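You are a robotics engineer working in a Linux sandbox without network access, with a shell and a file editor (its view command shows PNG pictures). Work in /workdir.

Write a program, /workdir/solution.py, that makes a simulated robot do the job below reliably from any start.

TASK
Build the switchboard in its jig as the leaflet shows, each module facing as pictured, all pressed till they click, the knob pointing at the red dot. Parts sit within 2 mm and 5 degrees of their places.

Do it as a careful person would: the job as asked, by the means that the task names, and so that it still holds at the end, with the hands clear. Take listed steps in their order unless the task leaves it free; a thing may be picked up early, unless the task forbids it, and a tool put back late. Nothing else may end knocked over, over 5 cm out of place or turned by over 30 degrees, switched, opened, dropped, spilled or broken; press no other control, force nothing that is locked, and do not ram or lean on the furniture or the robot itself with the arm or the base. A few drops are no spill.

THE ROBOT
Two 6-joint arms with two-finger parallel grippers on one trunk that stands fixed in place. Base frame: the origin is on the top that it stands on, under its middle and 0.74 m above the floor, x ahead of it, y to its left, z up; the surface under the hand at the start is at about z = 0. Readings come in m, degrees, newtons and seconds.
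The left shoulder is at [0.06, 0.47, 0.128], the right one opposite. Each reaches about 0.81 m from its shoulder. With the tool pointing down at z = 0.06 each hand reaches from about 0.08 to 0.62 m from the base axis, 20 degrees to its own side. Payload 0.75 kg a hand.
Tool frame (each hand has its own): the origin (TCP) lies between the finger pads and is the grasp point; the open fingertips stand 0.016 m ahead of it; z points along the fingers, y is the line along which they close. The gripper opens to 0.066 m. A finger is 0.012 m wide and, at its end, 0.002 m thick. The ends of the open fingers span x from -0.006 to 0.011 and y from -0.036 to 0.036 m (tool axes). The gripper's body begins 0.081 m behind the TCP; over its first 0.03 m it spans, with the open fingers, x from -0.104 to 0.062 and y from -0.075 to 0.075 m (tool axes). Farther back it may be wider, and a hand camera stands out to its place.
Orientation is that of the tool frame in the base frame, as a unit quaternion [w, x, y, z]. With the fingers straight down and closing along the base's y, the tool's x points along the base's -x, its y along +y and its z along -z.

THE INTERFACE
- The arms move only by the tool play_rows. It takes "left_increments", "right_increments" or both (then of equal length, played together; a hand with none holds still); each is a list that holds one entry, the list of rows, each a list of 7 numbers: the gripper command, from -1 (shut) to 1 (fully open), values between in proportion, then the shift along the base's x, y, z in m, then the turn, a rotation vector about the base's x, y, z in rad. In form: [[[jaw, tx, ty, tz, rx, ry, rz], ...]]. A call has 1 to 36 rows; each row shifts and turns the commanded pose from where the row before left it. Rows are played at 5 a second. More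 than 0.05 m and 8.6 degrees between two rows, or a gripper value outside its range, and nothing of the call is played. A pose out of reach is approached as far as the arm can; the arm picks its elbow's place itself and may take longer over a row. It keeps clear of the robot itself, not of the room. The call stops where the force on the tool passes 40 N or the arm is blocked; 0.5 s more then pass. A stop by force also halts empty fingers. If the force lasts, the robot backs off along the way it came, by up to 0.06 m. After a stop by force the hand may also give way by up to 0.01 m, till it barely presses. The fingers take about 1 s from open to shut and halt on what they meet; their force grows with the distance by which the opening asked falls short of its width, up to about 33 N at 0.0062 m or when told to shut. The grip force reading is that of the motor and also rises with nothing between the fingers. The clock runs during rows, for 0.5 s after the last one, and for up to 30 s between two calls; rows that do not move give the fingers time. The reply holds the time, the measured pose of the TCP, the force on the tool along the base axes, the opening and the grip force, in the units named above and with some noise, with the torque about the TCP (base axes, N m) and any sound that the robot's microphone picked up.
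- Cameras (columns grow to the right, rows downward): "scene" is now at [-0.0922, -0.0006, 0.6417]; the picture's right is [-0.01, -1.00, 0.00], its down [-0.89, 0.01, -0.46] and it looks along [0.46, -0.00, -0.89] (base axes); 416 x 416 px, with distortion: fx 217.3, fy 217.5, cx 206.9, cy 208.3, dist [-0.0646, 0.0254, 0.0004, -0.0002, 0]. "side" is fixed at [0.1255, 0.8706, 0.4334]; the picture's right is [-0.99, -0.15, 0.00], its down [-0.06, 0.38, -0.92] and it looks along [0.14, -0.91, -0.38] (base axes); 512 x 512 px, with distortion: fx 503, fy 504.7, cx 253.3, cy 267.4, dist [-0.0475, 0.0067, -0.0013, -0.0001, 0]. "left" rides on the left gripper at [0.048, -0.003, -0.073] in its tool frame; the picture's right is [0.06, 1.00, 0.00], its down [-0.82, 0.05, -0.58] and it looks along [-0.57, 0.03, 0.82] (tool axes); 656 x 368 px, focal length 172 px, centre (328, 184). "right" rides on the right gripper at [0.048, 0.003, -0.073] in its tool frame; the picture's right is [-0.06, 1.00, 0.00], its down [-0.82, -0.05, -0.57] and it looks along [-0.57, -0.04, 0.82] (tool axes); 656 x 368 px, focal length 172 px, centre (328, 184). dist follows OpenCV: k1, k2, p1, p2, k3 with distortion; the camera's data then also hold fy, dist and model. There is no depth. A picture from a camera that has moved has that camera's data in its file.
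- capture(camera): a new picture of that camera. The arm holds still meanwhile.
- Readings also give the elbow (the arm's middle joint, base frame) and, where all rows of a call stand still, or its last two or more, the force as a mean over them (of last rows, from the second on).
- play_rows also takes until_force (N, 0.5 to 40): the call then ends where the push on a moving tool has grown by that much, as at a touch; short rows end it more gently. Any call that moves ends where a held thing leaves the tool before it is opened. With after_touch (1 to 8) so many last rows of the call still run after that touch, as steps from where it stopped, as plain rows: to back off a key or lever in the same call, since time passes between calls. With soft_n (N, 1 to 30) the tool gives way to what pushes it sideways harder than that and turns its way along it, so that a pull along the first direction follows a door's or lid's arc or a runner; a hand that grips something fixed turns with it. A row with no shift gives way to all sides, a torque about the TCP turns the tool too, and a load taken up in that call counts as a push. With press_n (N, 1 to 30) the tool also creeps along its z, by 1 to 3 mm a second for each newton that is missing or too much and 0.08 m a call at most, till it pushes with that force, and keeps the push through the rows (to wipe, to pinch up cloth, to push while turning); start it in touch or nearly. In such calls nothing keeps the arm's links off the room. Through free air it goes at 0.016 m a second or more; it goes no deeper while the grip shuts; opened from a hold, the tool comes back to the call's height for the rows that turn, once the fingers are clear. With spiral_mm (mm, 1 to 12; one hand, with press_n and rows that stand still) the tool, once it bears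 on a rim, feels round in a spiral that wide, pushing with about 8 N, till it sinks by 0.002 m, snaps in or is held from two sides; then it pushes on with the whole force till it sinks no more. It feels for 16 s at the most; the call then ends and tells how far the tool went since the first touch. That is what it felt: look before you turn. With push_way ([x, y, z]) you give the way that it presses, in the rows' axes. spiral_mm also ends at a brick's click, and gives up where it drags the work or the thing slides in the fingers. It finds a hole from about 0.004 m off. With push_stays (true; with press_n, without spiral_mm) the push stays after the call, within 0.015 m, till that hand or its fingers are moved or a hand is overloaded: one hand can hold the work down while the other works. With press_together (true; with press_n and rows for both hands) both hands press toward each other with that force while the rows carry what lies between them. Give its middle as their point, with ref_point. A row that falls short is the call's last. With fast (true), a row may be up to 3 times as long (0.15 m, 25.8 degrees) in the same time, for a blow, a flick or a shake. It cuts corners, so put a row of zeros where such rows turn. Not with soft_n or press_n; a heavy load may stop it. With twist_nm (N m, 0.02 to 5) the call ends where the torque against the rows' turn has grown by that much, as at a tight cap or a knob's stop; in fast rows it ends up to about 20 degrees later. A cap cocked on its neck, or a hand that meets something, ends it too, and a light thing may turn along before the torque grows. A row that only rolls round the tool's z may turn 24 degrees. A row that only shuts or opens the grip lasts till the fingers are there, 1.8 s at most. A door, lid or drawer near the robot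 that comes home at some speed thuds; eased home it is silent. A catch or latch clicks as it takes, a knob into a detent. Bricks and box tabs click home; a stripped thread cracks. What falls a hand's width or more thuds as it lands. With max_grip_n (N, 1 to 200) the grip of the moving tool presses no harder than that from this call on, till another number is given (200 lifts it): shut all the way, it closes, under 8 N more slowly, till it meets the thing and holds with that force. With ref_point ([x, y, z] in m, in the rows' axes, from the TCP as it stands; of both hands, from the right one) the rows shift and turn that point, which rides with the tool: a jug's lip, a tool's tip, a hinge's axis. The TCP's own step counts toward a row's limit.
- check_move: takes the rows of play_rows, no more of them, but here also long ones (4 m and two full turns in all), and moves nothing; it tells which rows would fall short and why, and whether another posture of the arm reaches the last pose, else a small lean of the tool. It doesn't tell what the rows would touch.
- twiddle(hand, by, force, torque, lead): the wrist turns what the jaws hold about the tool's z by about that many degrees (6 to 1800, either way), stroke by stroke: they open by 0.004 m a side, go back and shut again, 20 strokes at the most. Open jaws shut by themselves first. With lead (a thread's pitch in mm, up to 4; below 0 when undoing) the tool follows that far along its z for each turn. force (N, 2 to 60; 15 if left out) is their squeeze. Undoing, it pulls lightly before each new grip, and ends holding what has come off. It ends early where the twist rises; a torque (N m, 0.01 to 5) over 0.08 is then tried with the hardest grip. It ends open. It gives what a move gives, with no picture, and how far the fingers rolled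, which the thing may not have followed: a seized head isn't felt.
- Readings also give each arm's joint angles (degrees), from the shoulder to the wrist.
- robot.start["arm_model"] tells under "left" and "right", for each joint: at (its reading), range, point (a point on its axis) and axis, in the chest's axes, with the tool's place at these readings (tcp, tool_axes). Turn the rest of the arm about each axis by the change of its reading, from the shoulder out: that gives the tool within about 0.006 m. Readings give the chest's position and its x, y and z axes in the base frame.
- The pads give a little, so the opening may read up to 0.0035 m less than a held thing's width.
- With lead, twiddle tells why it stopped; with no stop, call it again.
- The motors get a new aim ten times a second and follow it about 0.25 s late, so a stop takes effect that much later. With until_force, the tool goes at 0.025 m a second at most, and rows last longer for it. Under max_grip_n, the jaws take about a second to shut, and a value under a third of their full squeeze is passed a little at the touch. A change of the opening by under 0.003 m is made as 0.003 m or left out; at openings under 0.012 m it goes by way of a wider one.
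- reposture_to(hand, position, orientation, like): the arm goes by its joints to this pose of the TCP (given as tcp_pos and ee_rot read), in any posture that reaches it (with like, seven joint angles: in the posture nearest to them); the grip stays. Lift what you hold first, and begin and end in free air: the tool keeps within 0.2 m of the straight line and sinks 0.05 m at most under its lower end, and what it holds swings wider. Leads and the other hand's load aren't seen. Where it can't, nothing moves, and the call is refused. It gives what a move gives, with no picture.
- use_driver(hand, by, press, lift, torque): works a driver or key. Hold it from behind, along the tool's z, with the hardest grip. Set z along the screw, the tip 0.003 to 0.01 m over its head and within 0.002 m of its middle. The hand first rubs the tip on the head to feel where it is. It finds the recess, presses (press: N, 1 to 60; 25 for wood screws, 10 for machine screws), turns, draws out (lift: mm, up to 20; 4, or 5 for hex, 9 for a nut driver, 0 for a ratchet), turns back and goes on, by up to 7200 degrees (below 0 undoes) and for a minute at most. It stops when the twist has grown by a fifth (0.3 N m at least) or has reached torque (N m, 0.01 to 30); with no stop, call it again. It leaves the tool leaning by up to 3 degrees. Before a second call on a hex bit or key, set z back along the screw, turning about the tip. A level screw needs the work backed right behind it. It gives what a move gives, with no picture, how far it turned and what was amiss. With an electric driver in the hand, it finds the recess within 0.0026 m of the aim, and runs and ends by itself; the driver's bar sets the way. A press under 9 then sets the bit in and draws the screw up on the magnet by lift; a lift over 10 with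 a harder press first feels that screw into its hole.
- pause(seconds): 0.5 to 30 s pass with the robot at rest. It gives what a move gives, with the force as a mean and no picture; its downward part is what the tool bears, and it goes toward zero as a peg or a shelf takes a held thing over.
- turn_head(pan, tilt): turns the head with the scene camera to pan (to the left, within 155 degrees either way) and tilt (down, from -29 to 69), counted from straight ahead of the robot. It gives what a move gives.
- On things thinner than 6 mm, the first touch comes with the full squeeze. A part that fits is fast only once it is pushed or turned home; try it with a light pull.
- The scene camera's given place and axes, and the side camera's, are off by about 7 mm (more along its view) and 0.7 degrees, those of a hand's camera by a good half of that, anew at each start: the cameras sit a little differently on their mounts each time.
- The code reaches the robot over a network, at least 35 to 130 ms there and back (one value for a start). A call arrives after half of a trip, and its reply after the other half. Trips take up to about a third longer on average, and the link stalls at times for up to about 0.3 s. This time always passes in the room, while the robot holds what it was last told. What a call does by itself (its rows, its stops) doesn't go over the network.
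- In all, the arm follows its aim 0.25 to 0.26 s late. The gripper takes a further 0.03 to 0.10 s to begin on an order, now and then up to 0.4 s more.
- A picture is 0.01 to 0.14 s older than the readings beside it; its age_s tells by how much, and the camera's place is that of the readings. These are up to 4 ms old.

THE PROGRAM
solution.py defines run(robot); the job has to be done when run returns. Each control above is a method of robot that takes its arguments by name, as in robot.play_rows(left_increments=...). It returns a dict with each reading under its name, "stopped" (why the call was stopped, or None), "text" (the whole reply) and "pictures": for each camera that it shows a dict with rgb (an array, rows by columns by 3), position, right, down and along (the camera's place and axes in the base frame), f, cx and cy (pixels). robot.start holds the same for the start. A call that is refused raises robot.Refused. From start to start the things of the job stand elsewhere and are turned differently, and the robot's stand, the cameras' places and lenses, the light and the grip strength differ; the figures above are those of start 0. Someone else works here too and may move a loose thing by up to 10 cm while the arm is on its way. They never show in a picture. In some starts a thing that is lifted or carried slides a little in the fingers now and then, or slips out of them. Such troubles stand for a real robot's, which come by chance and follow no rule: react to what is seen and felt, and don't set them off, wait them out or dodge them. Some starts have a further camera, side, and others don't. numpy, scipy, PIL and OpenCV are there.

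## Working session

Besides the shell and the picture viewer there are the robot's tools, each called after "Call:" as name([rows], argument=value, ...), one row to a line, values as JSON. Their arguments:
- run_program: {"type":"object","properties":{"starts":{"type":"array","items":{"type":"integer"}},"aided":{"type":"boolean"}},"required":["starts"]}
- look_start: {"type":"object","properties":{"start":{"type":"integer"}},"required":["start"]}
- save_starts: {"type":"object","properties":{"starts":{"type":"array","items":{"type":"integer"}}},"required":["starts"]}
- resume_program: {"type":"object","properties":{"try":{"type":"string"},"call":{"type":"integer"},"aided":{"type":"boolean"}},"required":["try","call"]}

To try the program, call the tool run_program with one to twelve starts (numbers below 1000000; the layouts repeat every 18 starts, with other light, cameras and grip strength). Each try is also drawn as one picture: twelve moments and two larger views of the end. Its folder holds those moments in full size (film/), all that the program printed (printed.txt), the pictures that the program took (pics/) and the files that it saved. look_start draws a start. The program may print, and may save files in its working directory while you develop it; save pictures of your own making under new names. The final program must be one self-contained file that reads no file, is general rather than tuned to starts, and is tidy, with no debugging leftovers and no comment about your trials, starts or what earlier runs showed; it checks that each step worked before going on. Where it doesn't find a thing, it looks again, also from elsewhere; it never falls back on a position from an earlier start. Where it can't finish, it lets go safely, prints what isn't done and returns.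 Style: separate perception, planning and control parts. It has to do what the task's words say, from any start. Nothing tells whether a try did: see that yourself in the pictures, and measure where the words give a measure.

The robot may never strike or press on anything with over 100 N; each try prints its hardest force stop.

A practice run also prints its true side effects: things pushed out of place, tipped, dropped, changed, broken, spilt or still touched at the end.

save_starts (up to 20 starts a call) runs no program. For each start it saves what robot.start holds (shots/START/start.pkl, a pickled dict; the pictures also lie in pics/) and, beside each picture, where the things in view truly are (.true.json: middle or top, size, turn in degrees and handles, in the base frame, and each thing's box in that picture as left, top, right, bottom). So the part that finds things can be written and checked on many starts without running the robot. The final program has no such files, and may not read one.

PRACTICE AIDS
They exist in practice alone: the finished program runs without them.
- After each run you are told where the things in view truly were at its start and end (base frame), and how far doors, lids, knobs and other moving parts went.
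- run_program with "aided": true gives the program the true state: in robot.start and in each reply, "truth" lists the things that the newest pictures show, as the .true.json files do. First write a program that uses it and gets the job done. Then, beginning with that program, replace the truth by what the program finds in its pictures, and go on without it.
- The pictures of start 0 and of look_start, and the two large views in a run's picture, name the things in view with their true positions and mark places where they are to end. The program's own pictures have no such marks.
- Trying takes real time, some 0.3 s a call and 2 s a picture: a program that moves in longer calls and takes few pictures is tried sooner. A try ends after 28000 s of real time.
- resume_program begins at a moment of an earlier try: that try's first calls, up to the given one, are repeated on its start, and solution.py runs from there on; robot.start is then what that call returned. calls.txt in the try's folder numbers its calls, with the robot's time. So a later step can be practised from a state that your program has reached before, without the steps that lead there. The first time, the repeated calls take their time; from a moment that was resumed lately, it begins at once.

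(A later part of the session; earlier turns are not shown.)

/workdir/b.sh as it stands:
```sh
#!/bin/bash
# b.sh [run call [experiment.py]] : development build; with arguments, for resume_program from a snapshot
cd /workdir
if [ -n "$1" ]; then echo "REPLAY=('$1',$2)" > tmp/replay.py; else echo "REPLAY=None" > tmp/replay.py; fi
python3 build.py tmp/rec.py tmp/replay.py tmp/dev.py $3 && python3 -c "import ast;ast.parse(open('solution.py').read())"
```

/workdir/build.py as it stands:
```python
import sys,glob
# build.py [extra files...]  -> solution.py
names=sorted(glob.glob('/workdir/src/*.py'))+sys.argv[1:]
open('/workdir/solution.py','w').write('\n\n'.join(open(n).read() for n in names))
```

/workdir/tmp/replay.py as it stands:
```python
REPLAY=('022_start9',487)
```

```bash
cd /workdir && cat src/h_arm.py src/g2_bench.py tmp/rec.py tmp/dev.py
```

```text
# ======================================================================================
# Control: moving an arm whose joints are soft and have friction
# ======================================================================================

MOST_ROWS, LONGEST_ROW, WIDEST_ROW = 36, 48 * MM, 8.4 * DEG


class Mishap(Exception):
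    """Something went otherwise than planned; the step can be tried again."""


class Unfinished(Exception):
    """The job cannot go on."""


class Arm:
    """Aims each motor beyond its goal by the joint's sag and play, and corrects by the readings."""

    SAG = np.array([0, -1.75, -0.62, -0.35, -0.25, 0]) * DEG
    PLAY = np.array([0.13, 0.62, 0.30, 0.15, 0.17, 0.15]) * DEG
    PLAY_UNDER_LOAD = np.array([0, 0.68, 0, 0, 0, 0]) * DEG
    GIVE_PER_TORQUE = np.array([0.25, 0.25, 0.2, 0.5, 0.45, 2.5]) * DEG

    def __init__(self, robot, side):
        self.robot, self.side = robot, side
        self.chain = Chain(robot.start, side)
        self.model = ArmModel(self.chain)
        self.jaw, self.parked, self.clicks = FULL_OPENING, False, 0
        self.part, self.grasp, self.barred = None, None, []
        self._read(robot.start)
        drawn = robot.start["arm_model"][side]
        axes = Rotation.from_matrix(np.transpose(drawn["tool_axes"])).as_matrix()
        self.stated_mount = inverse(pose(robot.start[side + "_tcp_pos"], axes)) @ View(robot.start["pictures"][side]).frame
        self.mount = self.stated_mount
        self.slack, self.bias = np.zeros(6), np.zeros(6)
        self.aim = self.joints + self._lead(self.joints, self.slack)

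    @property
    def tool(self):
        """The true pose of the tool."""
        return self.model.tool(self.joints)

    @property
    def has_hold(self):
        """Whether the fingers are still kept apart by the part that they took."""
        return self.part is not None and self.opening > self.grasp.width - 7 * MM

    def prisms(self):
        """The arm as it stands, for the other arm to avoid."""
        upper, fore, _ = self.chain.links(self.joints)
        elbow = self.chain.shoulder + upper
        return [beam(self.chain.shoulder, elbow, 75), beam(elbow, elbow + fore, 75),
                box((-104, 66), span(160), (-240, FINGER_TIP), "finger", frame=self.tool)]

    def _read(self, reply):
        w, x, y, z = reply[self.side + "_ee_rot"]
        self.joints = self.chain.solve(pose(reply[self.side + "_tcp_pos"], Rotation.from_quat([x, y, z, w]).as_matrix()))
        self.opening, self.clock = reply[self.side + "_grip_width"], reply["clock"]
        self.force = np.array(reply.get(self.side + "_mean force", reply[self.side + "_force"]))

    def _play(self, joints):
        return self.PLAY + self.PLAY_UNDER_LOAD * np.abs(self.chain.loads(joints))

    def _lead(self, joints, slack):
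        """How far the motors must aim beyond the joints, with the slack (-1 to 1) taken up."""
        return self.SAG * self.chain.loads(joints) + slack * self._play(joints) + self.bias

    def _feel_slack(self):
        self.slack = np.clip((self.aim - self.joints - self._lead(self.joints, 0)) / self._play(self.joints), -1, 1)

    def _send(self, aims, rest, **options):
        """Plays the rows that take the motors through these aims. If they fail, their goal is barred."""
        frames = [self.chain.forward(self.aim)]
        for frame in self.chain.forward(np.reshape(aims, (-1, 6))):
            frames.extend(straight_path(frames[-1], frame, LONGEST_ROW, WIDEST_ROW))
        frames = np.array(frames + frames[-1:] * rest)
        jaw = 2 * self.jaw / FULL_OPENING - 1
        rows = [[jaw, *step] for step in difference(frames[1:], frames[:-1]).tolist()]
        for first in range(0, len(rows), MOST_ROWS):
            reply = self.robot.play_rows(**{self.side + "_increments": [rows[first:first + MOST_ROWS]]}, **options)
            self._read(reply)
            self.clicks += any(sound in str(reply.get("heard")) for sound in ("snap", "click"))
            if reply["stopped"] or "out of reach" in reply["text"]:
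                self.aim = self.joints + self._lead(self.joints, 0)
                self._feel_slack()
                self.barred.append(self.chain.solve(frames[-1]))
                raise Mishap(f"the {self.side} arm " + ("was stopped" if reply["stopped"] else "fell short"))
        self.aim = self.chain.solve(frames[-1])

    def follow_joints(self, path, rest=0, free=True, **options):
        """Takes the joints along a path, a row for each entry; free says that nothing is in the way."""
        aims, previous, slack = [], self.joints, self.slack
        for joints in path:
            step = joints - previous
            slack = slack + np.minimum(np.abs(step) / (0.4 * self.PLAY), 1) * (np.sign(step) - slack)
            aims.append(joints + self._lead(joints, slack))
            previous = joints
        self._send(aims, rest, **options)
        if free:
            self.slack = slack
            self.bias = self.bias + self.aim - self.joints - self._lead(self.joints, slack)
        else:
            self._feel_slack()

    def follow(self, path, **options):
        """Takes the tool through some poses, slowly enough that no joint is set swinging."""
        corners, rows = np.vstack([self.joints, self.model.joints(np.array(path))]), []
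        for start, end in zip(corners, corners[1:]):
            rows.extend(np.linspace(start, end, int(np.abs(end - start).max() / (6.1 * DEG)) + 2)[1:])
        self.follow_joints(rows, **options)

    def go(self, target, stride=25 * MM, **options):
        self.follow(straight_path(self.tool, target, stride), **options)

    def bear(self, target, forces):
        """Aims beyond a pose, joint by joint, so that the fingertips bear down with these forces in turn."""
        joints = self.model.joints(target)
        heights = (self.chain.forward(joints + np.vstack([np.zeros(6), 1e-5 * np.eye(6)])) @ PINCH)[:, 2, 3]
        levers = (heights[0] - heights[1:]) / 1e-5
        self.follow_joints(joints + np.outer(forces, levers * self.GIVE_PER_TORQUE), free=False)

    def set_jaw(self, opening, rest=1, **options):
        self.jaw = float(np.clip(opening, 0, FULL_OPENING))
        self._send([], rest, **options)
        self._feel_slack()

    def capture(self):
        picture = self.robot.capture(camera=self.side)["pictures"][self.side]
        self.joints = self.chain.solve(View(picture).frame @ inverse(self.stated_mount))
        self._feel_slack()
        return picture

    def view(self, picture):
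        view = View(picture, self.tool @ self.mount)
        hide_fingers(view, self.tool, self.opening)
        return view

    def look(self):
        return self.view(self.capture())
# ======================================================================================
# Planning: what is known of the bench
# ======================================================================================

class Speck:
    """A place where a thing of one of some kinds may lie."""

    def __init__(self, place, kinds, score):
        self.middle, self.kinds, self.score = place * (1, 1, 0), kinds, score

    @property
    def hull(self):
        return disc(self.middle[:2] / MM, 70, (0, 38), "white", 8)


class Bench:
    """The fixtures, the jig with what is fitted in it, the loose parts, and the specks not yet looked at."""

    def __init__(self, arms):
        self.arms = arms
        self.fixtures = [disc((0, 0), 116, (0, 55), "dark", 8), beam((0, 0, 0.03), (-0.25, 0, 0.55), 70)]
        for arm in arms:
            x, y = arm.chain.shoulder[:2] / MM
            self.fixtures += [disc((x, y), 230, (0, 25), "dark", 8), disc((x, y), 145, (0, 85), "dark", 8),
                              disc((x, y), 115, (0, 165), "dark", 8), box((x - 220, x), (y - 75, y + 75), (0, 65), "dark")]
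        self.jig, self.board_shape, self.board_prisms = None, SHAPES["jig"], []
        self.places = np.zeros((0, 3))
        self.loose, self.fitted, self.specks = [], [], []

    def set_jig(self, jig, leaflet):
        """Takes the jig with its y axis towards the leaflet, which is the way the board is read."""
        away = carry(inverse(jig.frame), leaflet[:3, 3])[1] < 0
        self.jig = Part("jig", jig.frame @ flat_pose(0, 0, 0, np.pi * away))
        width = span(LEAFLET_SIZE[0] + 20)
        self.fixtures.append(Prism(rectangle(width, (-5, 200)), rectangle(width, (140, 170)), (0, 275), "white", frame=leaflet))
        self.board_prisms = [box(span(JIG_SIZE[0]), span(JIG_SIZE[1]), (0, JIG_SIZE[2]), "wood", frame=self.jig.frame),
                             box(span(232), span(96), (0, STOP_TOP), "wood", frame=self.jig.frame)]

    def add_fitted(self, part, seat):
        self.loose.remove(part)
        self.fitted.append(Part(part.kind, seat))
        self.board_prisms.append(self.fitted[-1].hull)
        to_jig = inverse(self.jig.frame)
        self.board_shape = Shape([prism.placed(to_jig @ each.frame)
                                  for each in [self.jig] + self.fitted for prism in each.shape.prisms], 3.0)

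    def forget(self, part):
        """Gives up a part's pose, keeping its place as the first to look at."""
        if part in self.loose:
            self.loose.remove(part)
            self.specks.append(Speck(part.middle, MODULE_KINDS if part.kind in MODULE_KINDS else (part.kind,), 2.0))

    def missing(self):
        """The kinds of which not all parts are accounted for."""
        known = [part.kind for part in self.loose + self.fitted]
        wanted = [step[0] for step in STEPS]
        return {kind for kind in wanted if known.count(kind) < wanted.count(kind)}

    def on_board(self, part):
        return self.jig.hull.distance(part.middle * (1, 1, 0) + 0.01 * Z) < 0

    def solids(self, without=None):
        """Shapes and poses of the known things, as a camera would see them."""
        return [part.solid for part in [self.jig] + self.fitted + self.loose if part is not without]

    def cover(self):
        """Prisms round everything known."""
        return (self.fixtures + self.board_prisms + [part.hull for part in self.loose]
                + [prism for arm in self.arms if arm.parked for prism in arm.prisms()])

    def room(self, arm, without=None, at_board=False):
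        missing = self.missing()
        things = ([part for part in self.loose if part is not without]
                  + [speck for speck in self.specks if speck.score > 0.3 and missing & set(speck.kinds)])
        prisms = (self.fixtures + [thing.hull for thing in things]
                  + [prism for other in self.arms if other is not arm and other.parked for prism in other.prisms()])
        return Room(arm, prisms, self.board_prisms) if at_board else Room(arm, prisms + self.board_prisms)
import pickle, time
MAX_CALLS, MAX_WALL = 750, 1500
class Recorder:
    def __init__(s, robot, replay=None, upto=0):
        s.robot = robot; s.Refused = robot.Refused; s.t0 = time.time(); s.old = []; s.fresh = 0
        if replay:
            L = [e for e in pickle.load(open(f'/workdir/runs/{replay}/log.pkl', 'rb')) if e[0] != 'note']
            s.start = s.unpack(L[0][2]); s.old = L[1:upto + 1]
        else: s.start = robot.start
        s.log = [('start', {}, s.pack(s.start), 0)]
    def pack(s, r):
        r = dict(r)
        if r.get('pictures'):
            r['pictures'] = {k: {**p, 'rgb': cv2.imencode('.png', np.asarray(p['rgb']))[1].tobytes()} for k, p in r['pictures'].items()}
        return r
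    def unpack(s, r):
        r = dict(r)
        if r.get('pictures'): r['pictures'] = {k: {**p, 'rgb': cv2.imdecode(np.frombuffer(p['rgb'], np.uint8), 1)} for k, p in r['pictures'].items()}
        return r
    def note(s, *a): s.log.append(('note', {}, a, time.time() - s.t0))
    def __getattr__(s, name):
        def call(**kw):
            if s.old:
                e = s.old.pop(0); assert e[0] == name, ('replay differs', len(s.log), e[0], name); s.log.append(e)
                if isinstance(e[2], str): raise s.Refused(e[2])
                return s.unpack(e[2])
            s.fresh += 1
            if s.fresh > MAX_CALLS or time.time() - s.t0 > MAX_WALL: raise SystemExit('dev limit')
            try:
                r = getattr(s.robot, name)(**kw)
            except s.Refused as e:
                s.log.append((name, kw, str(e), time.time() - s.t0)); raise
            s.log.append((name, kw, s.pack(r), time.time() - s.t0)); return r
        return call
    def save(s): pickle.dump(s.log, open('log.pkl', 'wb'))
import traceback, os
REPLAY = globals().get('REPLAY')
_dbg = {'R': None, 'f': None, 'clock': 0}
def mmdeg(d): return np.r_[d[:3]*1000, np.degrees(d[3:])].round(1)
def dbg(*a):
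    R = _dbg['R']; n = sum(e[0] != 'note' for e in R.log) - 1
    c = [e[2]["clock"] for e in R.log[-12:] if isinstance(e[2], dict) and "clock" in e[2]]
    print(f'#{n} {c[-1] if c else 0:.0f}s', *a, file=_dbg['f'], flush=True)
def _wrap(owner, name, before=None, after=None):
    old = owner[name] if isinstance(owner, dict) else getattr(owner, name)
    static = not isinstance(owner, dict) and isinstance(owner.__dict__[name], staticmethod)
    def new(*a, **k):
        if before: before(*a, **k)
        r = old(*a, **k)
        if after: after(r, *a, **k)
        return r
    if isinstance(owner, dict): owner[name] = new
    else: setattr(owner, name, staticmethod(new) if static else new)
def _fr(f): return f'({f[0,3]:.3f},{f[1,3]:.3f},{f[2,3]:.3f}) {rest_of(f)} y{np.degrees(yaw_of(f)):.0f}'
def _shot(view, tag, things): _dbg['R'].note('fit', view.frame, tag, things)
def _after_refit(r, view, part, *a, **k):
    dbg('   refit', part.kind, '->', None if r is None else f'{r.kind} {r.score:.2f} {mmdeg(difference(r.frame, part.frame))}')
    _shot(view, 'refit' if r else 'FAIL', [((r or part).kind, (r or part).frame)])
def _after_rec(r, view, kinds, place, *a, **k):
    dbg('   recognise', place[:2].round(3), '->', None if r is None else f'{r.kind} {r.score:.2f} {_fr(r.frame)}')
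    _shot(view, 'rec', [(r.kind, r.frame)] if r else [])
_wrap(globals(), 'refit', after=_after_refit)
def _after_held(r, view, part, tool, *a, **k):
    pinch = tool @ PINCH
    dbg('   held', part.kind, '->', None if r is None else f'{r.score:.2f} slip {mmdeg(difference(inverse(pinch) @ r.frame @ inverse(part.frame) @ pinch, np.eye(4)))}')
    _shot(view, 'refit' if r else 'FAIL', [((r or part).kind, (r or part).frame)])
_wrap(globals(), 'refit_held', after=_after_held)
_wrap(globals(), 'recognise', after=_after_rec)
_wrap(globals(), 'find_mount', after=lambda r, *a: dbg('mount', round(r[1], 2), mmdeg(difference(r[0], a[1]))))
_wrap(globals(), 'find_jig_closely', after=lambda r, v, g, **k: (dbg('  jig', round(r.agreement, 2), mmdeg(difference(r.frame, g))), _shot(v, 'jig', [('jig', r.frame)])))
_wrap(Scout, 'find_jig', after=lambda r, s: dbg('jig', _fr(s.bench.jig.frame), [(p.kind, _fr(p.frame)) for p in s.bench.loose]))
_wrap(Scout, '_take_in', after=lambda r, s, v: dbg('specks', [(k.kinds[0][:2], *k.middle[:2].round(2).tolist(), round(k.score, 2)) for k in s.bench.specks if k.score > .1]))
_wrap(Scout, '_examine', before=lambda s, v, k: dbg('examine', k.kinds[0], k.middle[:2].round(3), round(k.score, 2)))
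_wrap(Scout, 'sight', after=lambda r, s, arm, part, board: dbg('   sight board', mmdeg(difference(r, board)), 'part in board', mmdeg(difference(inverse(r) @ part.frame, np.eye(4)))))
_wrap(Fitter, 'pick', before=lambda s, arm, part, g: dbg('PICK', arm.side, part.kind, _fr(part.frame), f'lean {np.degrees(np.arccos(min(1, -(part.frame @ g.tool)[2, 2]))):.0f} w{g.width * 1000:.0f}'))
_wrap(Fitter, 'put_down', before=lambda s, arm, f: dbg('PUT', arm.side, arm.part.kind, _fr(f)))
_wrap(Fitter, 'seat', before=lambda s, arm, f: dbg('SEAT', arm.side, arm.part.kind), after=lambda r, *a: dbg('SEATED'))
_wrap(Fitter, '_press', before=lambda *a: dbg(' press'))
_wrap(Fitter, '_push', after=lambda r, arm, home, *a: dbg('  pushed', mmdeg(difference(arm.tool, home)), arm.force, 'clicks', arm.clicks))
_wrap(Fitter, '_let_go', before=lambda arm, o: dbg('  let go', _fr(arm.tool @ inverse(arm.grasp.tool)), arm.force))
_wrap(Arm, 'set_jaw', after=lambda r, arm, o, **k: dbg(f'  jaw {o * 1000:.0f} -> {arm.opening * 1000:.1f}'))
_wrap(Job, '_recover', before=lambda s: dbg('!!! MISHAP', traceback.format_exc().strip().splitlines()[-1], [l.split()[-1] for l in traceback.format_exc().splitlines() if l.startswith('  File') and not l.endswith('new')]))
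_plain_run = run
def run(robot):
    np.set_printoptions(suppress=True, linewidth=200, precision=3)
    R = _dbg['R'] = Recorder(robot, *(REPLAY or ())); _dbg['f'] = open(globals().get('DBG', 'dbg.txt'), 'w')
    try: _plain_run(R)
    except BaseException: dbg(traceback.format_exc()); raise
    finally:
        dbg('END', f'cpu {time.process_time():.0f}s')
        if 'DBG' not in globals(): R.save()
def _after_follow(r, arm, path, **k):
    if _dbg.get('entering') and arm.part:
        b = _dbg['board']; p = inverse(b) @ arm.tool @ inverse(arm.grasp.tool); t = inverse(b) @ np.array(path)[-1] @ inverse(arm.grasp.tool)
        dbg('      step', len(path), 'to z', round(t[2, 3] * 1000, 1), 'err', mmdeg(difference(p, t))[:5], arm.force)
_wrap(Arm, 'follow', after=_after_follow)
_wrap(Fitter, '_enter', before=lambda s, arm, ib, b: _dbg.update(entering=True, board=b), after=lambda *a: _dbg.update(entering=False))
_wrap(Scout, 'sight', after=lambda r, *a: _dbg.update(board=r))
_wrap(Job, '_recover', before=lambda s: _dbg.update(entering=False))

# ---- snapshots of the job's state before each move
import io, sys, types
_mod = sys.modules['sol'] = types.ModuleType('sol')
for _n, _c in list(globals().items()):
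    if isinstance(_c, type) and _n in 'Job Bench Arm Driver Scout Fitter Chain ArmModel Part Speck Prism Shape Grasp'.split():
        _c.__module__ = 'sol'; setattr(_mod, _n, _c)
class _P(pickle.Pickler):
    def persistent_id(s, o): return 'robot' if isinstance(o, Recorder) else None
class _U(pickle.Unpickler):
    def persistent_load(s, i): return _dbg['R']
_snaps = {}
def _snap(job, *a):
    f = io.BytesIO(); _P(f).dump(job); _snaps[sum(e[0] != 'note' for e in _dbg['R'].log) - 1] = f.getvalue()
def load_snap(name, call): return _U(io.BytesIO(pickle.load(open(f'/workdir/runs/{name}/snap.pkl', 'rb'))[call])).load()
_wrap(Job, '_move', before=_snap)
_replay_run = run
def run(robot):
    global _plain_run, REPLAY
    if REPLAY and 'DBG' not in globals():
        name, call = REPLAY; REPLAY = None
        def _plain_run(R):
            R.log = [e for e in pickle.load(open(f'/workdir/runs/{name}/log.pkl', 'rb')) if e[0] != 'note'][:call + 1]
            job = load_snap(name, call)
            if 'experiment' in globals(): return experiment(job)
            try:
                for kind, x, z in STEPS[len(job.bench.fitted):]:
                    job._persist(job._fit, kind, job.bench.jig.frame @ pose((x * MM, 0, z * MM)))
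            except Unfinished as reason: print('Not done', reason)
            job.stand_back()
    try: _replay_run(robot)
    finally: pickle.dump(_snaps, open(f'/workdir/runs/{REPLAY[0]}/snap.pkl' if REPLAY else 'snap.pkl', 'wb'))
```

```bash
cd /workdir && cat src/g1_planning.py
```

```text
# ======================================================================================
# Planning: the room to move in
# ======================================================================================

EASY_REACH, LEAST_STEADY_ELBOW, AMPLE_ROOM = 0.585, 50 * DEG, 40 * MM
DOWN = np.diag([-1.0, 1.0, -1.0])


def hand_balls(opening):
    """Balls (x, y, z, radius) in the tool frame round the fingers, and round the rest of the hand."""
    half = opening / 2 / MM
    finger = [(0.5, 1, 14, 3), (6.5, 1, 14, 3), (-1, 3, 8, 5), (6.5, 3, 8, 5), (-3, 5.5, 0, 7), (7, 5.5, 0, 7),
              (-5, 9, -12, 10), (7, 9, -12, 10), (0, 12, -26, 18)]
    fingers = [(x, side * (half + y), z, radius) for x, y, z, radius in finger for side in (1, -1)]
    body = [(0, side * (half + 18), -50, 25) for side in (1, -1)] + [(0, y, -92, 30) for y in (-55, -20, 20, 55)]
    body += [(46, 0, -84, 26), (-50, 0, -102, 28), (-85, 0, -102, 30), (0, 0, -140, 48), (0, 0, -195, 48)]
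    return np.array(fingers) * MM, np.array(body) * MM


def part_balls(shape, frame):
    """Balls that fill a part's box closely enough that no other part fits between them."""
    axes = [np.linspace(-half, half, 2 + int(half / (15 * MM))) for half in shape.half]
    points = np.stack(np.meshgrid(*axes), axis=-1).reshape(-1, 3) + shape.centre
    return np.c_[carry(frame, points), np.full(len(points), 6 * MM)]


def place_balls(frames, balls):
    return balls[:, :3] @ np.swapaxes(frames[:, :3, :3], 1, 2) + frames[:, None, :3, 3]


def gap(centres, radii, prisms):
    """For each row of balls, its least distance from the prisms, up to ample room."""
    gaps = np.full(centres.shape[:2], AMPLE_ROOM)
    radii = np.broadcast_to(radii, gaps.shape)
    for prism in prisms:
        low, high = prism.corners.min(0) - AMPLE_ROOM, prism.corners.max(0) + AMPLE_ROOM
        near = centres[..., 2] - radii < high[2]
        for axis in (0, 1):
            near &= (centres[..., axis] - radii < high[axis]) & (centres[..., axis] + radii > low[axis])
        gaps[near] = np.minimum(gaps[near], prism.distance(centres[near]) - radii[near])
    return gaps.min(axis=1)


def strain(margins):
    """The cost of coming near the ends of the joints' ranges; infinite beyond them."""
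    ease = np.array([3, 8, 8, 8, 8, 8]) * DEG
    return np.where(margins.min(axis=-1) > 0, np.exp(-np.abs(margins) / ease).sum(axis=-1), np.inf)


def row_path(model, corners):
    """Joints, a row apart, through some corners: rounded, and gentle at both ends."""
    fine = np.vstack([np.linspace(a, b, 12, endpoint=False) for a, b in zip(corners, corners[1:])] + [corners[-1]])
    tools = model.tool(fine)
    steps = difference(tools[1:], tools[:-1])
    rows = np.maximum(np.linalg.norm(steps[:, :3], axis=1) / (38 * MM), np.linalg.norm(steps[:, 3:], axis=1) / (7.5 * DEG))
    clock = np.r_[0, np.cumsum(rows)]
    ticks = np.linspace(0, clock[-1], int(clock[-1]) + 2)
    path = np.stack([np.interp(ticks, clock, joint) for joint in fine.T], axis=1)
    path = np.vstack([path[:1], path, path[-1:], path[-1:]])
    return (path[:-2] + path[1:-1] + path[2:]) / 3


class Room:
    """The room that an arm has among prisms; only its fingers and load may come near the touchable ones."""

    def __init__(self, arm, prisms, touchable=()):
        self.arm, self.prisms, self.touchable = arm, list(prisms), list(touchable)

    def raised(self, tools, rise):
        """Tool poses lifted by so much, and drawn in where they would leave the arm's reach."""
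        chain = self.arm.chain
        tools = shifted(tools, np.multiply.outer(rise, Z))
        wrist = tools[..., :3, 3] - chain.hand * tools[..., :3, 2] - chain.shoulder
        level = wrist * (1, 1, 0)
        excess = np.linalg.norm(level, axis=-1) - np.sqrt(np.maximum(EASY_REACH ** 2 - wrist[..., 2] ** 2, 0))
        return shifted(tools, -np.clip(excess, 0, rise)[..., None] * unit(level))

    def clearance(self, joints, opening, load=None):
        """For an array of joints, how far the hand, its load and the forearm stay from everything."""
        chain, tools = self.arm.chain, self.arm.model.tool(joints)
        fingers, body = hand_balls(opening)
        fingers = fingers if load is None else np.vstack([fingers, load])
        upper, fore, _ = chain.links(joints)
        forearm = chain.shoulder + upper[:, None] + np.linspace(0.2, 0.8, 4)[:, None] * fore[:, None]
        hand = place_balls(tools, body)
        share = np.clip(np.einsum("nbi,ni->nb", hand - chain.shoulder, upper) / chain.upper ** 2, 0, 1)
        from_upper_arm = np.linalg.norm(hand - chain.shoulder - share[..., None] * upper[:, None], axis=2) - 35 * MM
        return np.min([gap(place_balls(tools, fingers), fingers[:, 3], self.prisms),
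                       gap(hand, body[:, 3], self.prisms + self.touchable), gap(forearm, 45 * MM, self.prisms),
                       (np.minimum(hand[..., 2], from_upper_arm) - body[:, 3]).min(axis=1)], axis=0)

    def cost(self, tools, opening, margin=0.0):
        """How awkward and how cramped each of an array of tool poses is; infinite if impossible."""
        joints = self.arm.model.joints(tools)
        cost = strain(self.arm.chain.margins(joints))
        for barred in self.arm.barred:
            cost += 3 * np.exp(-np.sum(((joints - barred) / (12 * DEG)) ** 2, axis=-1))
        possible = np.isfinite(cost)
        if possible.any():
            room = self.clearance(joints[possible], opening) - margin
            cost[possible] += np.where(room > 0, 2 * np.exp(-np.abs(room) / (7 * MM)), np.inf)
        return cost

    def route(self, goal, opening, load=None):
        """The joints, row by row, of a short and clear way to a tool pose; None if there is none."""
        chain, model, ends = self.arm.chain, self.arm.model, np.array([self.arm.tool, goal])
        first, last = self.arm.joints, model.joints(goal)
        least_room = min(2 * MM, self.clearance(np.array([first, last]), opening, load).min() - 2 * MM)
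        best, best_cost = None, np.inf
        for height in (0.0, 0.085, 0.12, 0.16, 0.22, 0.3):
            lifted = self.raised(ends, np.maximum(height - ends[:, 2, 3], 0))
            high = model.joints(lifted)
            middle = model.tool(high.mean(axis=0))
            inward = lifted[:, :3, 3].mean(axis=0) - middle[:3, 3]
            outward = unit((middle[:3, 3] - chain.shoulder) * (1, 1, 0))
            for detour in (0 * inward, inward, inward - 0.08 * outward, 0.08 * outward):
                corners = np.array([first, high[0], model.joints(shifted(middle, detour)), high[1], last])
                corners[1:-1] = np.clip(corners[1:-1], chain.lowest, chain.highest)
                path = row_path(model, corners)
                between = np.vstack([path, (path[1:] + path[:-1]) / 2])
                tools = model.tool(between)
                low = np.vstack([hand_balls(opening)[0]] + ([] if load is None else [load]))
                over_table = (place_balls(tools, low)[..., 2] - low[:, 3]).min(axis=1)
                room = np.minimum(self.clearance(between, opening, load), over_table)
                cost = len(path) + 12 * np.sum(np.exp(-np.minimum(room, AMPLE_ROOM) / (7 * MM)))
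                if room.min() > least_room and cost < best_cost:
                    best, best_cost = path, cost
            if best is not None and best_cost < 1.3 * len(best):
                break
        return best


def look_pose(rooms, place):
    """The arm and tool pose from which a place on the table is best seen; None if it cannot be."""
    best, best_cost = None, np.inf
    for room in rooms:
        arm = room.arm
        sideways = np.cross(unit((place - arm.chain.shoulder) * (1, 1, 0)), Z)
        tools, extra = [], []
        for distance in (0.07, 0.1, 0.14):
            for lean in (0, -15, 15, 30):
                rotations = turn(sideways * lean * DEG) @ spin(2, np.arange(0, 360, 30) * DEG) @ DOWN
                tools.extend(pose(place, rotations) @ pose((-0.025, 0, -distance)))
                extra.extend([12 * distance + abs(lean) / 50] * len(rotations))
        tools = np.array(tools)
        travel = np.abs(arm.model.joints(tools) - arm.joints).max(axis=1)
        cost = room.cost(tools, FULL_OPENING, 5 * MM) + extra + 0.15 * travel + 0.4 * arm.parked
        if cost.min() < best_cost:
            best, best_cost = (arm, tools[cost.argmin()]), cost.min()
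    return best


def calibration_poses(room, jig):
    """Tool poses, as unlike each other as may be, from which an arm's camera sees the jig."""
    heading = spin(2, np.arctan2(*(jig[:3, 3] - room.arm.chain.shoulder)[1::-1]))
    poses = []
    for out, aside, height, yaw, roll, pitch in (
            (-0.05, 0, 0.15, 0, 0, 0), (-0.08, 0, 0.13, 0, 0, -25), (-0.06, 0.04, 0.13, 0, -25, 0),
            (-0.03, 0.03, 0.11, 80, 0, 0), (-0.06, -0.04, 0.13, -30, 25, 0), (-0.04, -0.03, 0.12, -80, 0, 0),
            (-0.01, 0, 0.10, -150, 0, -10)):
        rotation = heading @ turn(np.array([roll, pitch, 0]) * DEG) @ spin(2, yaw * DEG) @ DOWN
        options = np.array([pose(jig[:3, 3] + heading @ (out - back, aside, height + up), rotation)
                            for back, up in ((0, 0), (0.03, 0), (0.06, 0), (0.03, 0.04), (0.1, 0.02))])
        poses.extend(options[room.cost(options, FULL_OPENING, 20 * MM) < 1.5][:1])
    return poses


# ======================================================================================
# Planning: how to hold each part, and the moves that take it to its seat
# ======================================================================================

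STANDOFF, LIFT, CARRYING_HEIGHT = 60 * MM, 40 * MM, 85 * MM
REGRASP_COST = 1.2


class Grasp:
    """A tool pose in a part's frame, and the turns of the part in its seat for which it will do."""

    def __init__(self, tool, width, opening, seat_turns):
        self.tool, self.width, self.opening, self.seat_turns = tool, width, opening, seat_turns

    def as_taken(self, tool):
        """This grasp when made with the tool at another pose: the fingers square and centre the part."""
        pinch = self.tool @ PINCH
        slip = difference(inverse(pinch) @ tool @ PINCH, np.eye(4)) * (1, 0, 1, 0, 1, 0)
        return Grasp(pinch @ moved(np.eye(4), slip) @ inverse(PINCH), self.width, self.opening, self.seat_turns)


def pinches(point, closing, leans, width, opening, seat_turns=()):
    """Grasps with the fingertips by a point (mm), closing along y as turned by closing, leaning about that line."""
    grasps = []
    for lean in leans:
        for flip in (0, np.pi):
            rotation = closing @ spin(1, lean * DEG) @ spin(2, flip) @ DOWN
            tool = pose(np.multiply(point, MM) + 1.5 * MM * rotation[:, 2], rotation) @ inverse(PINCH)
            grasps.append(Grasp(tool, width * MM, opening * MM, seat_turns if abs(lean) <= 15 else ()))
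    return grasps


@cache
def grasps_for(kind):
    along_x, along_y, along_z = spin(2, np.pi / 2), np.eye(3), spin(0, np.pi / 2)
    slight = (0, 15, -15)
    steep = tuple(side * lean for lean in (31, 38, 46, 53, 60, 88, 128, 140) for side in (1, -1)) + (180,)
    slanted = (0, 20, -20, 35, -35, 50, -50)
    if kind == "grid":
        end, rail = (GRID_SIZE[0] - 8 * PITCH + DIVIDER) / 2, (GRID_SIZE[1] - SLOT_DEPTH) / 2
        return (pinches((-PITCH / 2, 0, 4.5), along_x, slight + slanted[3:], PITCH + DIVIDER, 44, (0,))
                + [grasp for x in span(GRID_SIZE[0] - end) for grasp in pinches((x, 0, 4.5), along_x, slanted, end, 30)]
                + [grasp for y in span(GRID_SIZE[1] - rail) for grasp in pinches((PITCH, y, 4.5), along_y, slanted, rail, 36)])
    if kind == "plate":
        end, rail = np.subtract(PLATE_SIZE[:2], PLATE_WINDOW) / 2
        return ([grasp for x, seat_turn in ((8, 0), (-8, np.pi)) for y in span(PLATE_SIZE[1] - rail)
                 for grasp in pinches((x, y, 6.0), along_y, slight + slanted[3:], rail, 40, (seat_turn,))]
                + [grasp for x in span(PLATE_SIZE[0] - end) for grasp in pinches((x, 0, 4.5), along_x, slanted, end, 36)])
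    if kind == "knob":
        return ([grasp for yaw in np.arange(0, 180, 30) * DEG
                 for grasp in pinches((0, 0, 5.5), spin(2, yaw), slight + slanted[3:], KNOB_WIDTH, 45, (0,))]
                + pinches((0, 0, KNOB_HEIGHT / 2), along_y, steep, KNOB_WIDTH, 45))
    width, seat_turns = NARROW if kind in NARROW_KINDS else WIDE, (0, np.pi) if kind == "pilot" else (0,)
    grasps = (pinches((0, 0, 22.5), along_y, slight + steep, MODULE_LENGTH, 58, seat_turns)
              + pinches((0, 0, 22.5), along_x, slight + steep, width, width + 13))
    endways = [side * 90 + lean for side in (1, -1) for lean in slanted]
    return grasps + (pinches((0, 0, 16.2), along_z, endways, 32.4, 48) if width == NARROW else [])


def grasp_as_held(kind, tool):
    """The grasp for a tool pose seen in a part's frame; it will not do for seating if far from all planned ones."""
    grasps = grasps_for(kind)
    slips = [difference(tool @ PINCH, grasp.tool @ PINCH) / np.repeat([5 * MM, 16 * DEG], 3) for grasp in grasps]
    nearest = int(np.argmin(np.linalg.norm(slips, axis=1)))
    planned = grasps[nearest]
    return Grasp(tool, planned.width, planned.opening, planned.seat_turns if length(slips[nearest]) < 1.2 else ())


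class MovePlanner:
    """Finds the cheapest chain of moves from where a part is to its seat, by way of free places."""

    def __init__(self, bench, part, seat):
        self.bench, self.part, self.seat = bench, part, seat
        self.rooms = [bench.room(arm, part) for arm in bench.arms]
        self.choices = [(room, grasp) for room in self.rooms for grasp in grasps_for(part.kind)]

    def first_grasp(self):
        """The arm and the grasp to pick the part up with, or None."""
        rooms = {room: self.bench.room(room.arm, self.part, at_board=self.bench.on_board(self.part)) for room in self.rooms}
        picking = np.array([self._handling(rooms[room], grasp, self.part.frame[None])[0] for room, grasp in self.choices])
        for choice, _ in self._search(picking):
            return choice[0].arm, choice[1]
        return None

    def destination(self, arm, grasp):
        """Where an arm should take the part that it holds so: the seat, a resting pose, or None."""
        self.choices.append((self.bench.room(arm, self.part), grasp))
        picking = np.r_[np.full(len(self.choices) - 1, np.inf), 0]
        found = [target for _, target in self._search(picking)]
        self.choices.pop()
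        return found[0] if found else None

    def resting_pose(self, arm, grasp):
        """Any pose in which an arm can put down the part that it holds so, or None."""
        frames, detours = self._stops(RESTS, 60)
        cost = self._handling(self.bench.room(arm, self.part), grasp, frames) + detours
        return frames[cost.argmin()] if np.isfinite(cost).any() else None

    def _search(self, picking):
        """The best first choice and its target, in a list that is empty if there is none."""
        seating, seats = zip(*(self._seating(room.arm, grasp) for room, grasp in self.choices))
        best, best_cost = [], np.inf
        stages = (((), 0, REGRASP_COST + 0.3), (("upright",), 45, 2 * REGRASP_COST + 1.0),
                  (("upright", "left side", "right side"), 70, np.inf))
        for rests, count, good_enough in stages:
            to_go, targets = np.array(seating), list(seats)
            if rests:
                frames, detours = self._stops(rests if self.part.shape.radius < 0.05 else rests[:1], count)
                useful = np.isfinite(np.minimum(picking, seating)) | (len(rests) > 1)
                handling = np.array([self._handling(*choice, frames) if wanted else np.full(len(frames), np.inf)
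                                     for choice, wanted in zip(self.choices, useful)])
                for _ in range(3 if len(frames) else 0):
                    by_stop = handling + detours + REGRASP_COST + (handling + to_go[:, None]).min(axis=0)
                    for index in np.flatnonzero(by_stop.min(axis=1) < to_go):
                        to_go[index], targets[index] = by_stop[index].min(), frames[by_stop[index].argmin()]
            index = np.argmin(picking + to_go)
            if picking[index] + to_go[index] < best_cost:
                best, best_cost = [(self.choices[index], targets[index])], picking[index] + to_go[index]
            if best_cost < good_enough:
                break
        return best

    def _stops(self, rests, count):
        """Resting poses at the free places that are least out of the way, and the cost of each detour."""
        places, prisms = self.bench.places, self.rooms[0].prisms
        free = gap(places[:, None] + 0.02 * Z, min(self.part.shape.half[:2]) + 30 * MM, prisms) > 0
        detours = (np.linalg.norm(places - self.seat[:3, 3], axis=1)
                   + 0.5 * np.linalg.norm(places - self.part.frame[:3, 3], axis=1))
        yaws = np.arange(0, 360, 30) * DEG
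        chosen = np.flatnonzero(free)[np.argsort(detours[free])[:count]]
        frames = np.array([resting(self.part.kind, rest, places[index], yaws) for index in chosen for rest in rests])
        frames, balls = frames.reshape(-1, 4, 4), part_balls(self.part.shape, np.eye(4))
        clear = gap(place_balls(frames, balls), balls[:, 3], prisms) > 15 * MM
        return frames[clear], np.repeat(detours[chosen], len(rests) * len(yaws))[clear]

    @staticmethod
    def _handling(room, grasp, frames):
        """The cost of picking up or putting down a part at each of these poses."""
        tools = frames @ grasp.tool
        cost = np.where(tools[:, 2, 2] < -np.cos(62 * DEG), 0.25 * (1 + tools[:, 2, 2]), np.inf)
        for share, poses in ((0.6, tools), (0.2, tools @ pose(-STANDOFF * Z)), (0.2, room.raised(tools, LIFT))):
            possible = np.isfinite(cost)
            if possible.any():
                cost[possible] += share * room.cost(poses[possible], grasp.opening)
        return cost

    def _seating(self, arm, grasp):
        """The cost of seating the part with a grasp, and the part's pose in its seat."""
        options = [(np.inf, None)]
        for seat_turn in grasp.seat_turns:
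            room, seat = self.bench.room(arm, self.part, at_board=True), self.seat @ flat_pose(0, 0, 0, seat_turn)
            tool = seat @ grasp.tool
            above = room.cost(room.raised(tool, CARRYING_HEIGHT - seat[2, 3])[None], grasp.opening)[0]
            if np.isfinite(above):
                entering = ENTRIES[self.part.kind].best_way(room, seat, grasp)[0]
                options.append((0.3 * above + 0.7 * entering + 2.3 * length(tool[:2, 2]), seat))
        return min(options, key=lambda option: option[0])


# ======================================================================================
# Planning: the order of the job, and how each part is led into its seat
# ======================================================================================

GRID_TOP = RAIL_TOP + GRID_SIZE[2]
MODULE_SEAT = GRID_TOP - BODY_HEIGHT
STEPS = [("grid", 0.0, RAIL_TOP), ("pilot", -3.5 * PITCH, MODULE_SEAT), ("rocker", -2.5 * PITCH, MODULE_SEAT),
         ("rocker", -1.5 * PITCH, MODULE_SEAT), ("rocker", -0.5 * PITCH, MODULE_SEAT),
         ("regulator", PITCH, MODULE_SEAT), ("outlet", 3 * PITCH, MODULE_SEAT), ("plate", 0.0, GRID_TOP),
         ("knob", PITCH, MODULE_SEAT + MODULE_HEIGHT + 0.5)]


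class Entry:
    """A way into a seat, one corner first: that corner dips in well clear, slides home and guides the rest.

    Each key gives, in mm, how far the corner is clear in x and in y and how deep under the rim it is,
    and what share of the rise the opposite edges still have in x and in y. The first keys lie in free air.
    """

    FREE_KEYS = 4

    def __init__(self, size, rim, rise, keys, sides=(1, -1), is_window=False):
        self.size, self.rim, self.rise, self.is_window = np.array(size), rim, np.array(rise), is_window
        steps = list(keys[:self.FREE_KEYS])
        for key in keys[self.FREE_KEYS:]:
            change = np.abs(np.subtract(key, steps[-1])) * np.r_[1, 1, 0.7, rise]
            steps.extend(np.linspace(steps[-1], key, int(change.max() / 1.3) + 2)[1:])
        self.ways = {corner: np.array([self._pose(np.array(key), np.array(corner)) for key in steps])
                     for corner in product(sides, (1, -1))}

    def _pose(self, key, corner):
        slope = key[3:] * self.rise / self.size * corner
        rotation, low = turn([-slope[1], slope[0], 0]), np.r_[self.size / 2 * corner, 0]
        clear = key[:2] * corner * (1 if self.is_window else -1)
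        return pose((low + np.r_[clear, self.rim - key[2]] - rotation @ low) * MM, rotation)

    def best_way(self, room, seat, grasp):
        """The cost of the least awkward way in, and the part's poses along it in its seat's frame.

        A part held to one side goes in with its other side first.
        """
        ways = [way for (_, side), way in self.ways.items() if side * (grasp.tool @ PINCH)[1, 3] < 20 * MM]
        tools = seat @ np.array([[way[0], way[len(way) // 3 + 1], np.eye(4)] for way in ways]) @ grasp.tool
        cost = room.cost(tools.reshape(-1, 4, 4), grasp.opening).reshape(len(ways), -1).mean(axis=1)
        elbow = room.arm.model.joints(tools)[..., 2].min(axis=1)
        cost += np.exp((LEAST_STEADY_ELBOW - elbow) / (8 * DEG))
        return cost.min(), ways[cost.argmin()]


# Where a module slides, its tilt changes too, so that the wrist makes that move and not the stiff shoulder.
MODULE_KEYS = [(-1, 3.5, -29, 0.9, 1), (-1, 3.5, -18, 0.9, 1), (-1, 3.5, -11, 0.9, 1), (-1, 3.5, -5.5, 0.9, 1),
               (3.3, 3.5, -2.5, 1, 1), (3.3, 3.5, 2.8, 1, 1), (-3, -3, 3.3, 0.82, 0.75),
               (-3, -3, 7.5, 0.35, 0.35), (-1.5, -1.5, 9.5, 0, 0), (0, 0, 12, 0, 0)]
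FRAME_KEYS = [(2, 2.5, -24, 1, 1), (2, 2.5, -14, 1, 1), (2, 2.5, -8, 1, 1), (2, 2.5, -3, 1, 1),
              (2, 2.5, 4, 1, 1), (-2.7, 2.5, 4, 0.4, 1), (-2.7, 2.5, 4.5, 0, 1),
              (-1, -2.7, 4.5, 0, 0.8), (-0.5, -1.5, 5.5, 0, 0), (0, 0, 6, 0, 0)]
KNOB_KEYS = [(0, 0, depth, 0, 0) for depth in (-22, -13, -7, -3, 5)]
ENTRIES = {
    "grid": Entry(GRID_SIZE[:2], STOP_TOP - RAIL_TOP, (7, 8), FRAME_KEYS),
    "plate": Entry(PLATE_WINDOW, MODULE_SEAT + MODULE_HEIGHT - GRID_TOP, (7, 7), FRAME_KEYS, is_window=True),
    "knob": Entry((5.6, 5.6), SHAFT_TOP - MODULE_HEIGHT - 0.5, (0, 0), KNOB_KEYS, is_window=True),
    **{kind: Entry((width - 2 * CAP_OVERHANG, BODY_LENGTH), GRID_TOP - MODULE_SEAT, (rise, 5), MODULE_KEYS, sides)
       for kind, width, rise, sides in (("pilot", NARROW, 3.5, (1, -1)), ("rocker", NARROW, 3.5, (1,)),
                                        ("regulator", WIDE, 5, (1,)), ("outlet", WIDE, 5, (1,)))},
}
```

```bash
cd /workdir && sed -i 's/^MAX_CALLS, MAX_WALL = .*/MAX_CALLS, MAX_WALL = 900, 3000/' tmp/rec.py && ./b.sh
```

```text
(no output)
```

Call:
run_program(starts=[0,9,10,11])

```text
start 0: the program ran to its end; ended at 1119 s after 702 calls; force stops 0; side effects: none; picture: runs/024_start0/film.png
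truly, at the start (base frame, m): module grid middle [0.228, 0.243, 0.005], turned 94.0 degrees; pilot light middle [0.222, -0.102, 0.011], turned -67.0 degrees; rocker switch middle [0.31, -0.195, 0.011], turned -166.0 degrees; rocker switch middle [0.371, -0.369, 0.011], turned -105.0 degrees; rocker switch middle [0.471, -0.175, 0.011], turned -147.0 degrees; fan regulator middle [0.13, -0.191, 0.019], turned 57.0 degrees; outlet module middle [0.192, -0.292, 0.015], turned 153.0 degrees; regulator knob middle [0.404, -0.283, 0.007], turned -153.0 degrees; face plate middle [0.48, 0.301, 0.005], turned -120.0 degrees; switchboard leaflet middle [0.633, -0.078, 0.133], turned -95.0 degrees
truly, at the end (base frame, m): module grid middle [0.339, -0.03, 0.035], turned -90.0 degrees; pilot light middle [0.338, 0.05, 0.038], turned 90.0 degrees; rocker switch middle [0.339, -0.019, 0.039], turned -90.0 degrees; rocker switch middle [0.338, 0.004, 0.039], turned -90.0 degrees; rocker switch middle [0.339, 0.027, 0.04], turned -90.0 degrees; fan regulator middle [0.339, -0.053, 0.041], turned -90.0 degrees; outlet module middle [0.339, -0.099, 0.037], turned -90.0 degrees; regulator knob middle [0.404, -0.283, 0.007], turned -153.0 degrees; face plate middle [0.316, 0.184, 0.005], turned -180.0 degrees
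Mishap: the rocker is not where it was
Mishap: the plate does not enter its seat
Mishap: the plate does not enter its seat
Mishap: the plate does not enter its seat
Mishap: the plate does not enter its seat
Mishap: the plate does not enter its seat
Mishap: the plate does not enter its seat
Mishap: the plate does not enter its seat
Mishap: the plate does not enter its seat
Not done: plate, knob (too many mishaps)

start 9: the program ran to its end; ended at 1144 s after 747 calls; force stops 2, the hardest at 41 N; side effects: none; picture: runs/024_start9/film.png
truly, at the start (base frame, m): module grid middle [0.164, 0.186, 0.005], turned 77.0 degrees; pilot light middle [0.48, -0.114, 0.011], turned -93.0 degrees; rocker switch middle [0.224, -0.164, 0.011], turned 78.0 degrees; rocker switch middle [0.163, -0.299, 0.011], turned 64.0 degrees; rocker switch middle [0.34, -0.184, 0.011], turned 94.0 degrees; fan regulator middle [0.354, -0.287, 0.019], turned -69.0 degrees; outlet module middle [0.453, -0.288, 0.015], turned -87.0 degrees; regulator knob middle [0.407, -0.17, 0.007], turned 67.0 degrees; face plate middle [0.38, 0.411, 0.005], turned -107.0 degrees; switchboard leaflet middle [0.646, 0.035, 0.133], turned -93.0 degrees
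truly, at the end (base frame, m): module grid middle [0.338, 0.02, 0.035], turned -90.0 degrees; pilot light middle [0.338, 0.1, 0.039], turned 90.0 degrees; rocker switch middle [0.338, 0.054, 0.04], turned -90.0 degrees; rocker switch middle [0.338, 0.031, 0.039], turned -90.0 degrees; rocker switch middle [0.338, 0.077, 0.039], turned -90.0 degrees; fan regulator middle [0.339, -0.003, 0.041], turned -90.0 degrees; outlet module middle [0.339, -0.049, 0.037], turned -90.0 degrees; regulator knob middle [0.339, -0.003, 0.059], turned -90.0 degrees; face plate middle [0.338, 0.02, 0.045], turned 90.0 degrees
Mishap: the left arm was stopped
Mishap: the left arm was stopped
Mishap: the plate does not enter its seat
Mishap: the plate does not enter its seat
Mishap: the plate does not enter its seat
Mishap: the plate does not enter its seat

start 10: the program ran to its end; ended at 585 s after 373 calls; force stops 0; side effects: none; picture: runs/024_start10/film.png
truly, at the start (base frame, m): module grid middle [0.15, 0.081, 0.005], turned 79.0 degrees; pilot light middle [0.279, -0.337, 0.011], turned 148.0 degrees; rocker switch middle [0.22, -0.203, 0.011], turned 132.0 degrees; rocker switch middle [0.129, -0.341, 0.011], turned 54.0 degrees; rocker switch middle [0.322, -0.171, 0.011], turned 98.0 degrees; fan regulator middle [0.479, -0.334, 0.019], turned -92.0 degrees; outlet module middle [0.404, -0.238, 0.015], turned -117.0 degrees; regulator knob middle [0.486, -0.257, 0.007], turned 142.0 degrees; face plate middle [0.473, 0.422, 0.005], turned -50.0 degrees; switchboard leaflet middle [0.636, -0.046, 0.133], turned -94.0 degrees
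truly, at the end (base frame, m): module grid middle [0.338, 0.02, 0.035], turned -90.0 degrees; pilot light middle [0.338, 0.1, 0.038], turned -90.0 degrees; rocker switch middle [0.338, 0.054, 0.039], turned -90.0 degrees; rocker switch middle [0.338, 0.031, 0.039], turned -90.0 degrees; rocker switch middle [0.338, 0.077, 0.039], turned -90.0 degrees; fan regulator middle [0.338, -0.003, 0.041], turned -90.0 degrees; outlet module middle [0.338, -0.049, 0.037], turned -90.0 degrees; regulator knob middle [0.338, -0.003, 0.059], turned -90.0 degrees; face plate middle [0.338, 0.02, 0.045], turned 90.0 degrees

start 11: the program ran to its end; ended at 808 s after 536 calls; force stops 1, the hardest at 40 N; side effects: none; picture: runs/024_start11/film.png
truly, at the start (base frame, m): module grid middle [0.138, 0.193, 0.005], turned -166.0 degrees; pilot light middle [0.148, -0.005, 0.011], turned -124.0 degrees; rocker switch middle [0.179, -0.256, 0.011], turned -68.0 degrees; rocker switch middle [0.292, -0.329, 0.011], turned -157.0 degrees; rocker switch middle [0.281, -0.19, 0.011], turned 13.0 degrees; fan regulator middle [0.349, -0.485, 0.019], turned -8.0 degrees; outlet module middle [0.379, -0.275, 0.015], turned 97.0 degrees; regulator knob middle [0.409, 0.013, 0.007], turned -169.0 degrees; face plate middle [0.347, 0.389, 0.005], turned 10.0 degrees; switchboard leaflet middle [0.552, -0.031, 0.133], turned -89.0 degrees
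truly, at the end (base frame, m): module grid middle [0.288, 0.02, 0.035], turned -90.0 degrees; pilot light middle [0.288, 0.1, 0.038], turned 90.0 degrees; rocker switch middle [0.288, 0.054, 0.039], turned -90.0 degrees; rocker switch middle [0.288, 0.031, 0.039], turned -90.0 degrees; rocker switch middle [0.288, 0.077, 0.039], turned -90.0 degrees; fan regulator middle [0.289, -0.003, 0.041], turned -90.0 degrees; outlet module middle [0.289, -0.049, 0.037], turned -90.0 degrees; regulator knob middle [0.289, -0.003, 0.059], turned -90.0 degrees; face plate middle [0.288, 0.02, 0.045], turned -90.0 degrees
Mishap: the right arm was stopped
Mishap: the knob is not held fit for seating
Mishap: the knob is not held fit for seating
```

```bash
cd /workdir && ls runs/024_start10 && grep -v "refit\|held \|step " runs/024_start10/dbg.txt | cut -c1-170 | tail -42
```

```text
calls.txt
dbg.txt
film
film.png
log.pkl
pics
printed.txt
snap.pkl
solution.py
#271 434s SEAT right regulator
#273 437s    sight board [ 0.2  0.1 -0.6  0.3 -0.6 -0. ] part in board [22.5 -2.4 85.5 -0.8 -0.8 -0.1]
#276 441s    sight board [ 0.2  0.3  0.1  0.1  0.1 -0.1] part in board [22.5  1.2 62.1  7.4  6.2  0. ]
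#280 448s    sight board [-0.6  0.3  0.3 -0.2  0.4 -0. ] part in board [22.   0.5 26.8  0.5  0.6  0.1]
#285 453s   pushed [ 0.6 -0.5 -0.4  0.  -0.1  0.2] [ 3.9  3.3 16.4] clicks 2
#285 453s   let go (0.335,0.000,0.021) upright y-89 [ 3.9  3.3 16.4]
#287 455s   jaw 54 -> 53.8
#288 457s SEATED
#288 457s PICK right outlet (0.403,-0.236,-0.000) upright y-116 lean 1 w45
#294 465s   jaw 0 -> 43.7
#296 467s SEAT right outlet
#298 470s    sight board [-0.2 -0.1 -0.6  0.  -0.3  0.1] part in board [70.  -1.2 83.3 -0.   0.1  0.4]
#301 474s    sight board [ 0.2  0.   0.4 -0.1 -0.1 -0.1] part in board [69.7  1.5 60.6  6.9  6.3  0.2]
#305 481s    sight board [-0.5  0.1  0.  -0.1  0.   0.1] part in board [67.4  0.1 27.8 -0.   0.2  0.4]
#310 487s   pushed [ 1.2 -0.2 -1.4 -0.  -0.1 -0.1] [ 5.3  1.6 15.2] clicks 3
#310 487s   let go (0.336,-0.046,0.021) upright y-89 [ 5.3  1.6 15.2]
#312 489s   jaw 54 -> 53.8
#313 490s SEATED
#313 490s PICK left plate (0.464,0.424,0.000) upright y130 lean 15 w20
#320 503s   jaw 0 -> 18.7
#322 504s SEAT left plate
#324 510s    sight board [ 0.   0.1 -0.1 -0.4 -0.   0. ] part in board [ 0.6 -0.6 82.3 -0.5  0.3 -0.3]
#327 513s    sight board [-0.1 -0.  -0.4 -0.1 -0.   0. ] part in board [-0.1  3.5 75.1 -8.8 -2.4  0.1]
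#331 522s    sight board [ 0.5 -0.7  0.2  0.   0.3 -0.2] part in board [ 0.9 -0.6 49.5  0.1 -0.5  0.2]
#331 522s   let go (0.335,0.022,0.049) upright y-89 [-1.6  2.1  2. ]
#333 524s   jaw 23 -> 22.6
#335 525s    sight board [ 0.3 -0.   0.2 -0.   0.1  0.2] part in board [-0.1 -0.  40.4  0.2  0.1  0.2]
#335 525s  press
#337 528s    sight board [-0.3  0.4 -0.1  0.2 -0.1  0.1] part in board [-0.3  0.1 40.7 -0.8  0.   0.1]
#344 537s   pushed [ 0.1  0.4  1.3 -0.1  0.  -0.1] [ 0.8 -2.8 21.8] clicks 4
#345 539s SEATED
#345 539s PICK right knob (0.484,-0.254,0.001) upright y142 lean 15 w25
#352 554s   jaw 0 -> 23.9
#354 555s SEAT right knob
#357 564s    sight board [-0.1  0.  -0.8 -0.1 -0.7  0. ] part in board [22.7 -1.3 85.  -1.3  0.4  0.8]
#360 567s    sight board [-0.1  0.1  0.1  0.1  0.1  0.1] part in board [23.1 -1.3 73.9  0.4 -0.1  0.1]
#364 572s    sight board [-0.3 -0.4 -0.2 -0.1  0.4  0. ] part in board [23.3 -0.3 57.1  0.5  0.2  0.2]
#369 577s   pushed [ 0.3 -0.2 -0.9 -0.1 -0.  -0.1] [ 4.8  5.2 19.8] clicks 4
#369 577s   let go (0.335,-0.000,0.051) upright y-89 [ 4.8  5.2 19.8]
#371 579s   jaw 34 -> 33.8
#372 580s SEATED
#373 584s END cpu 31s
```

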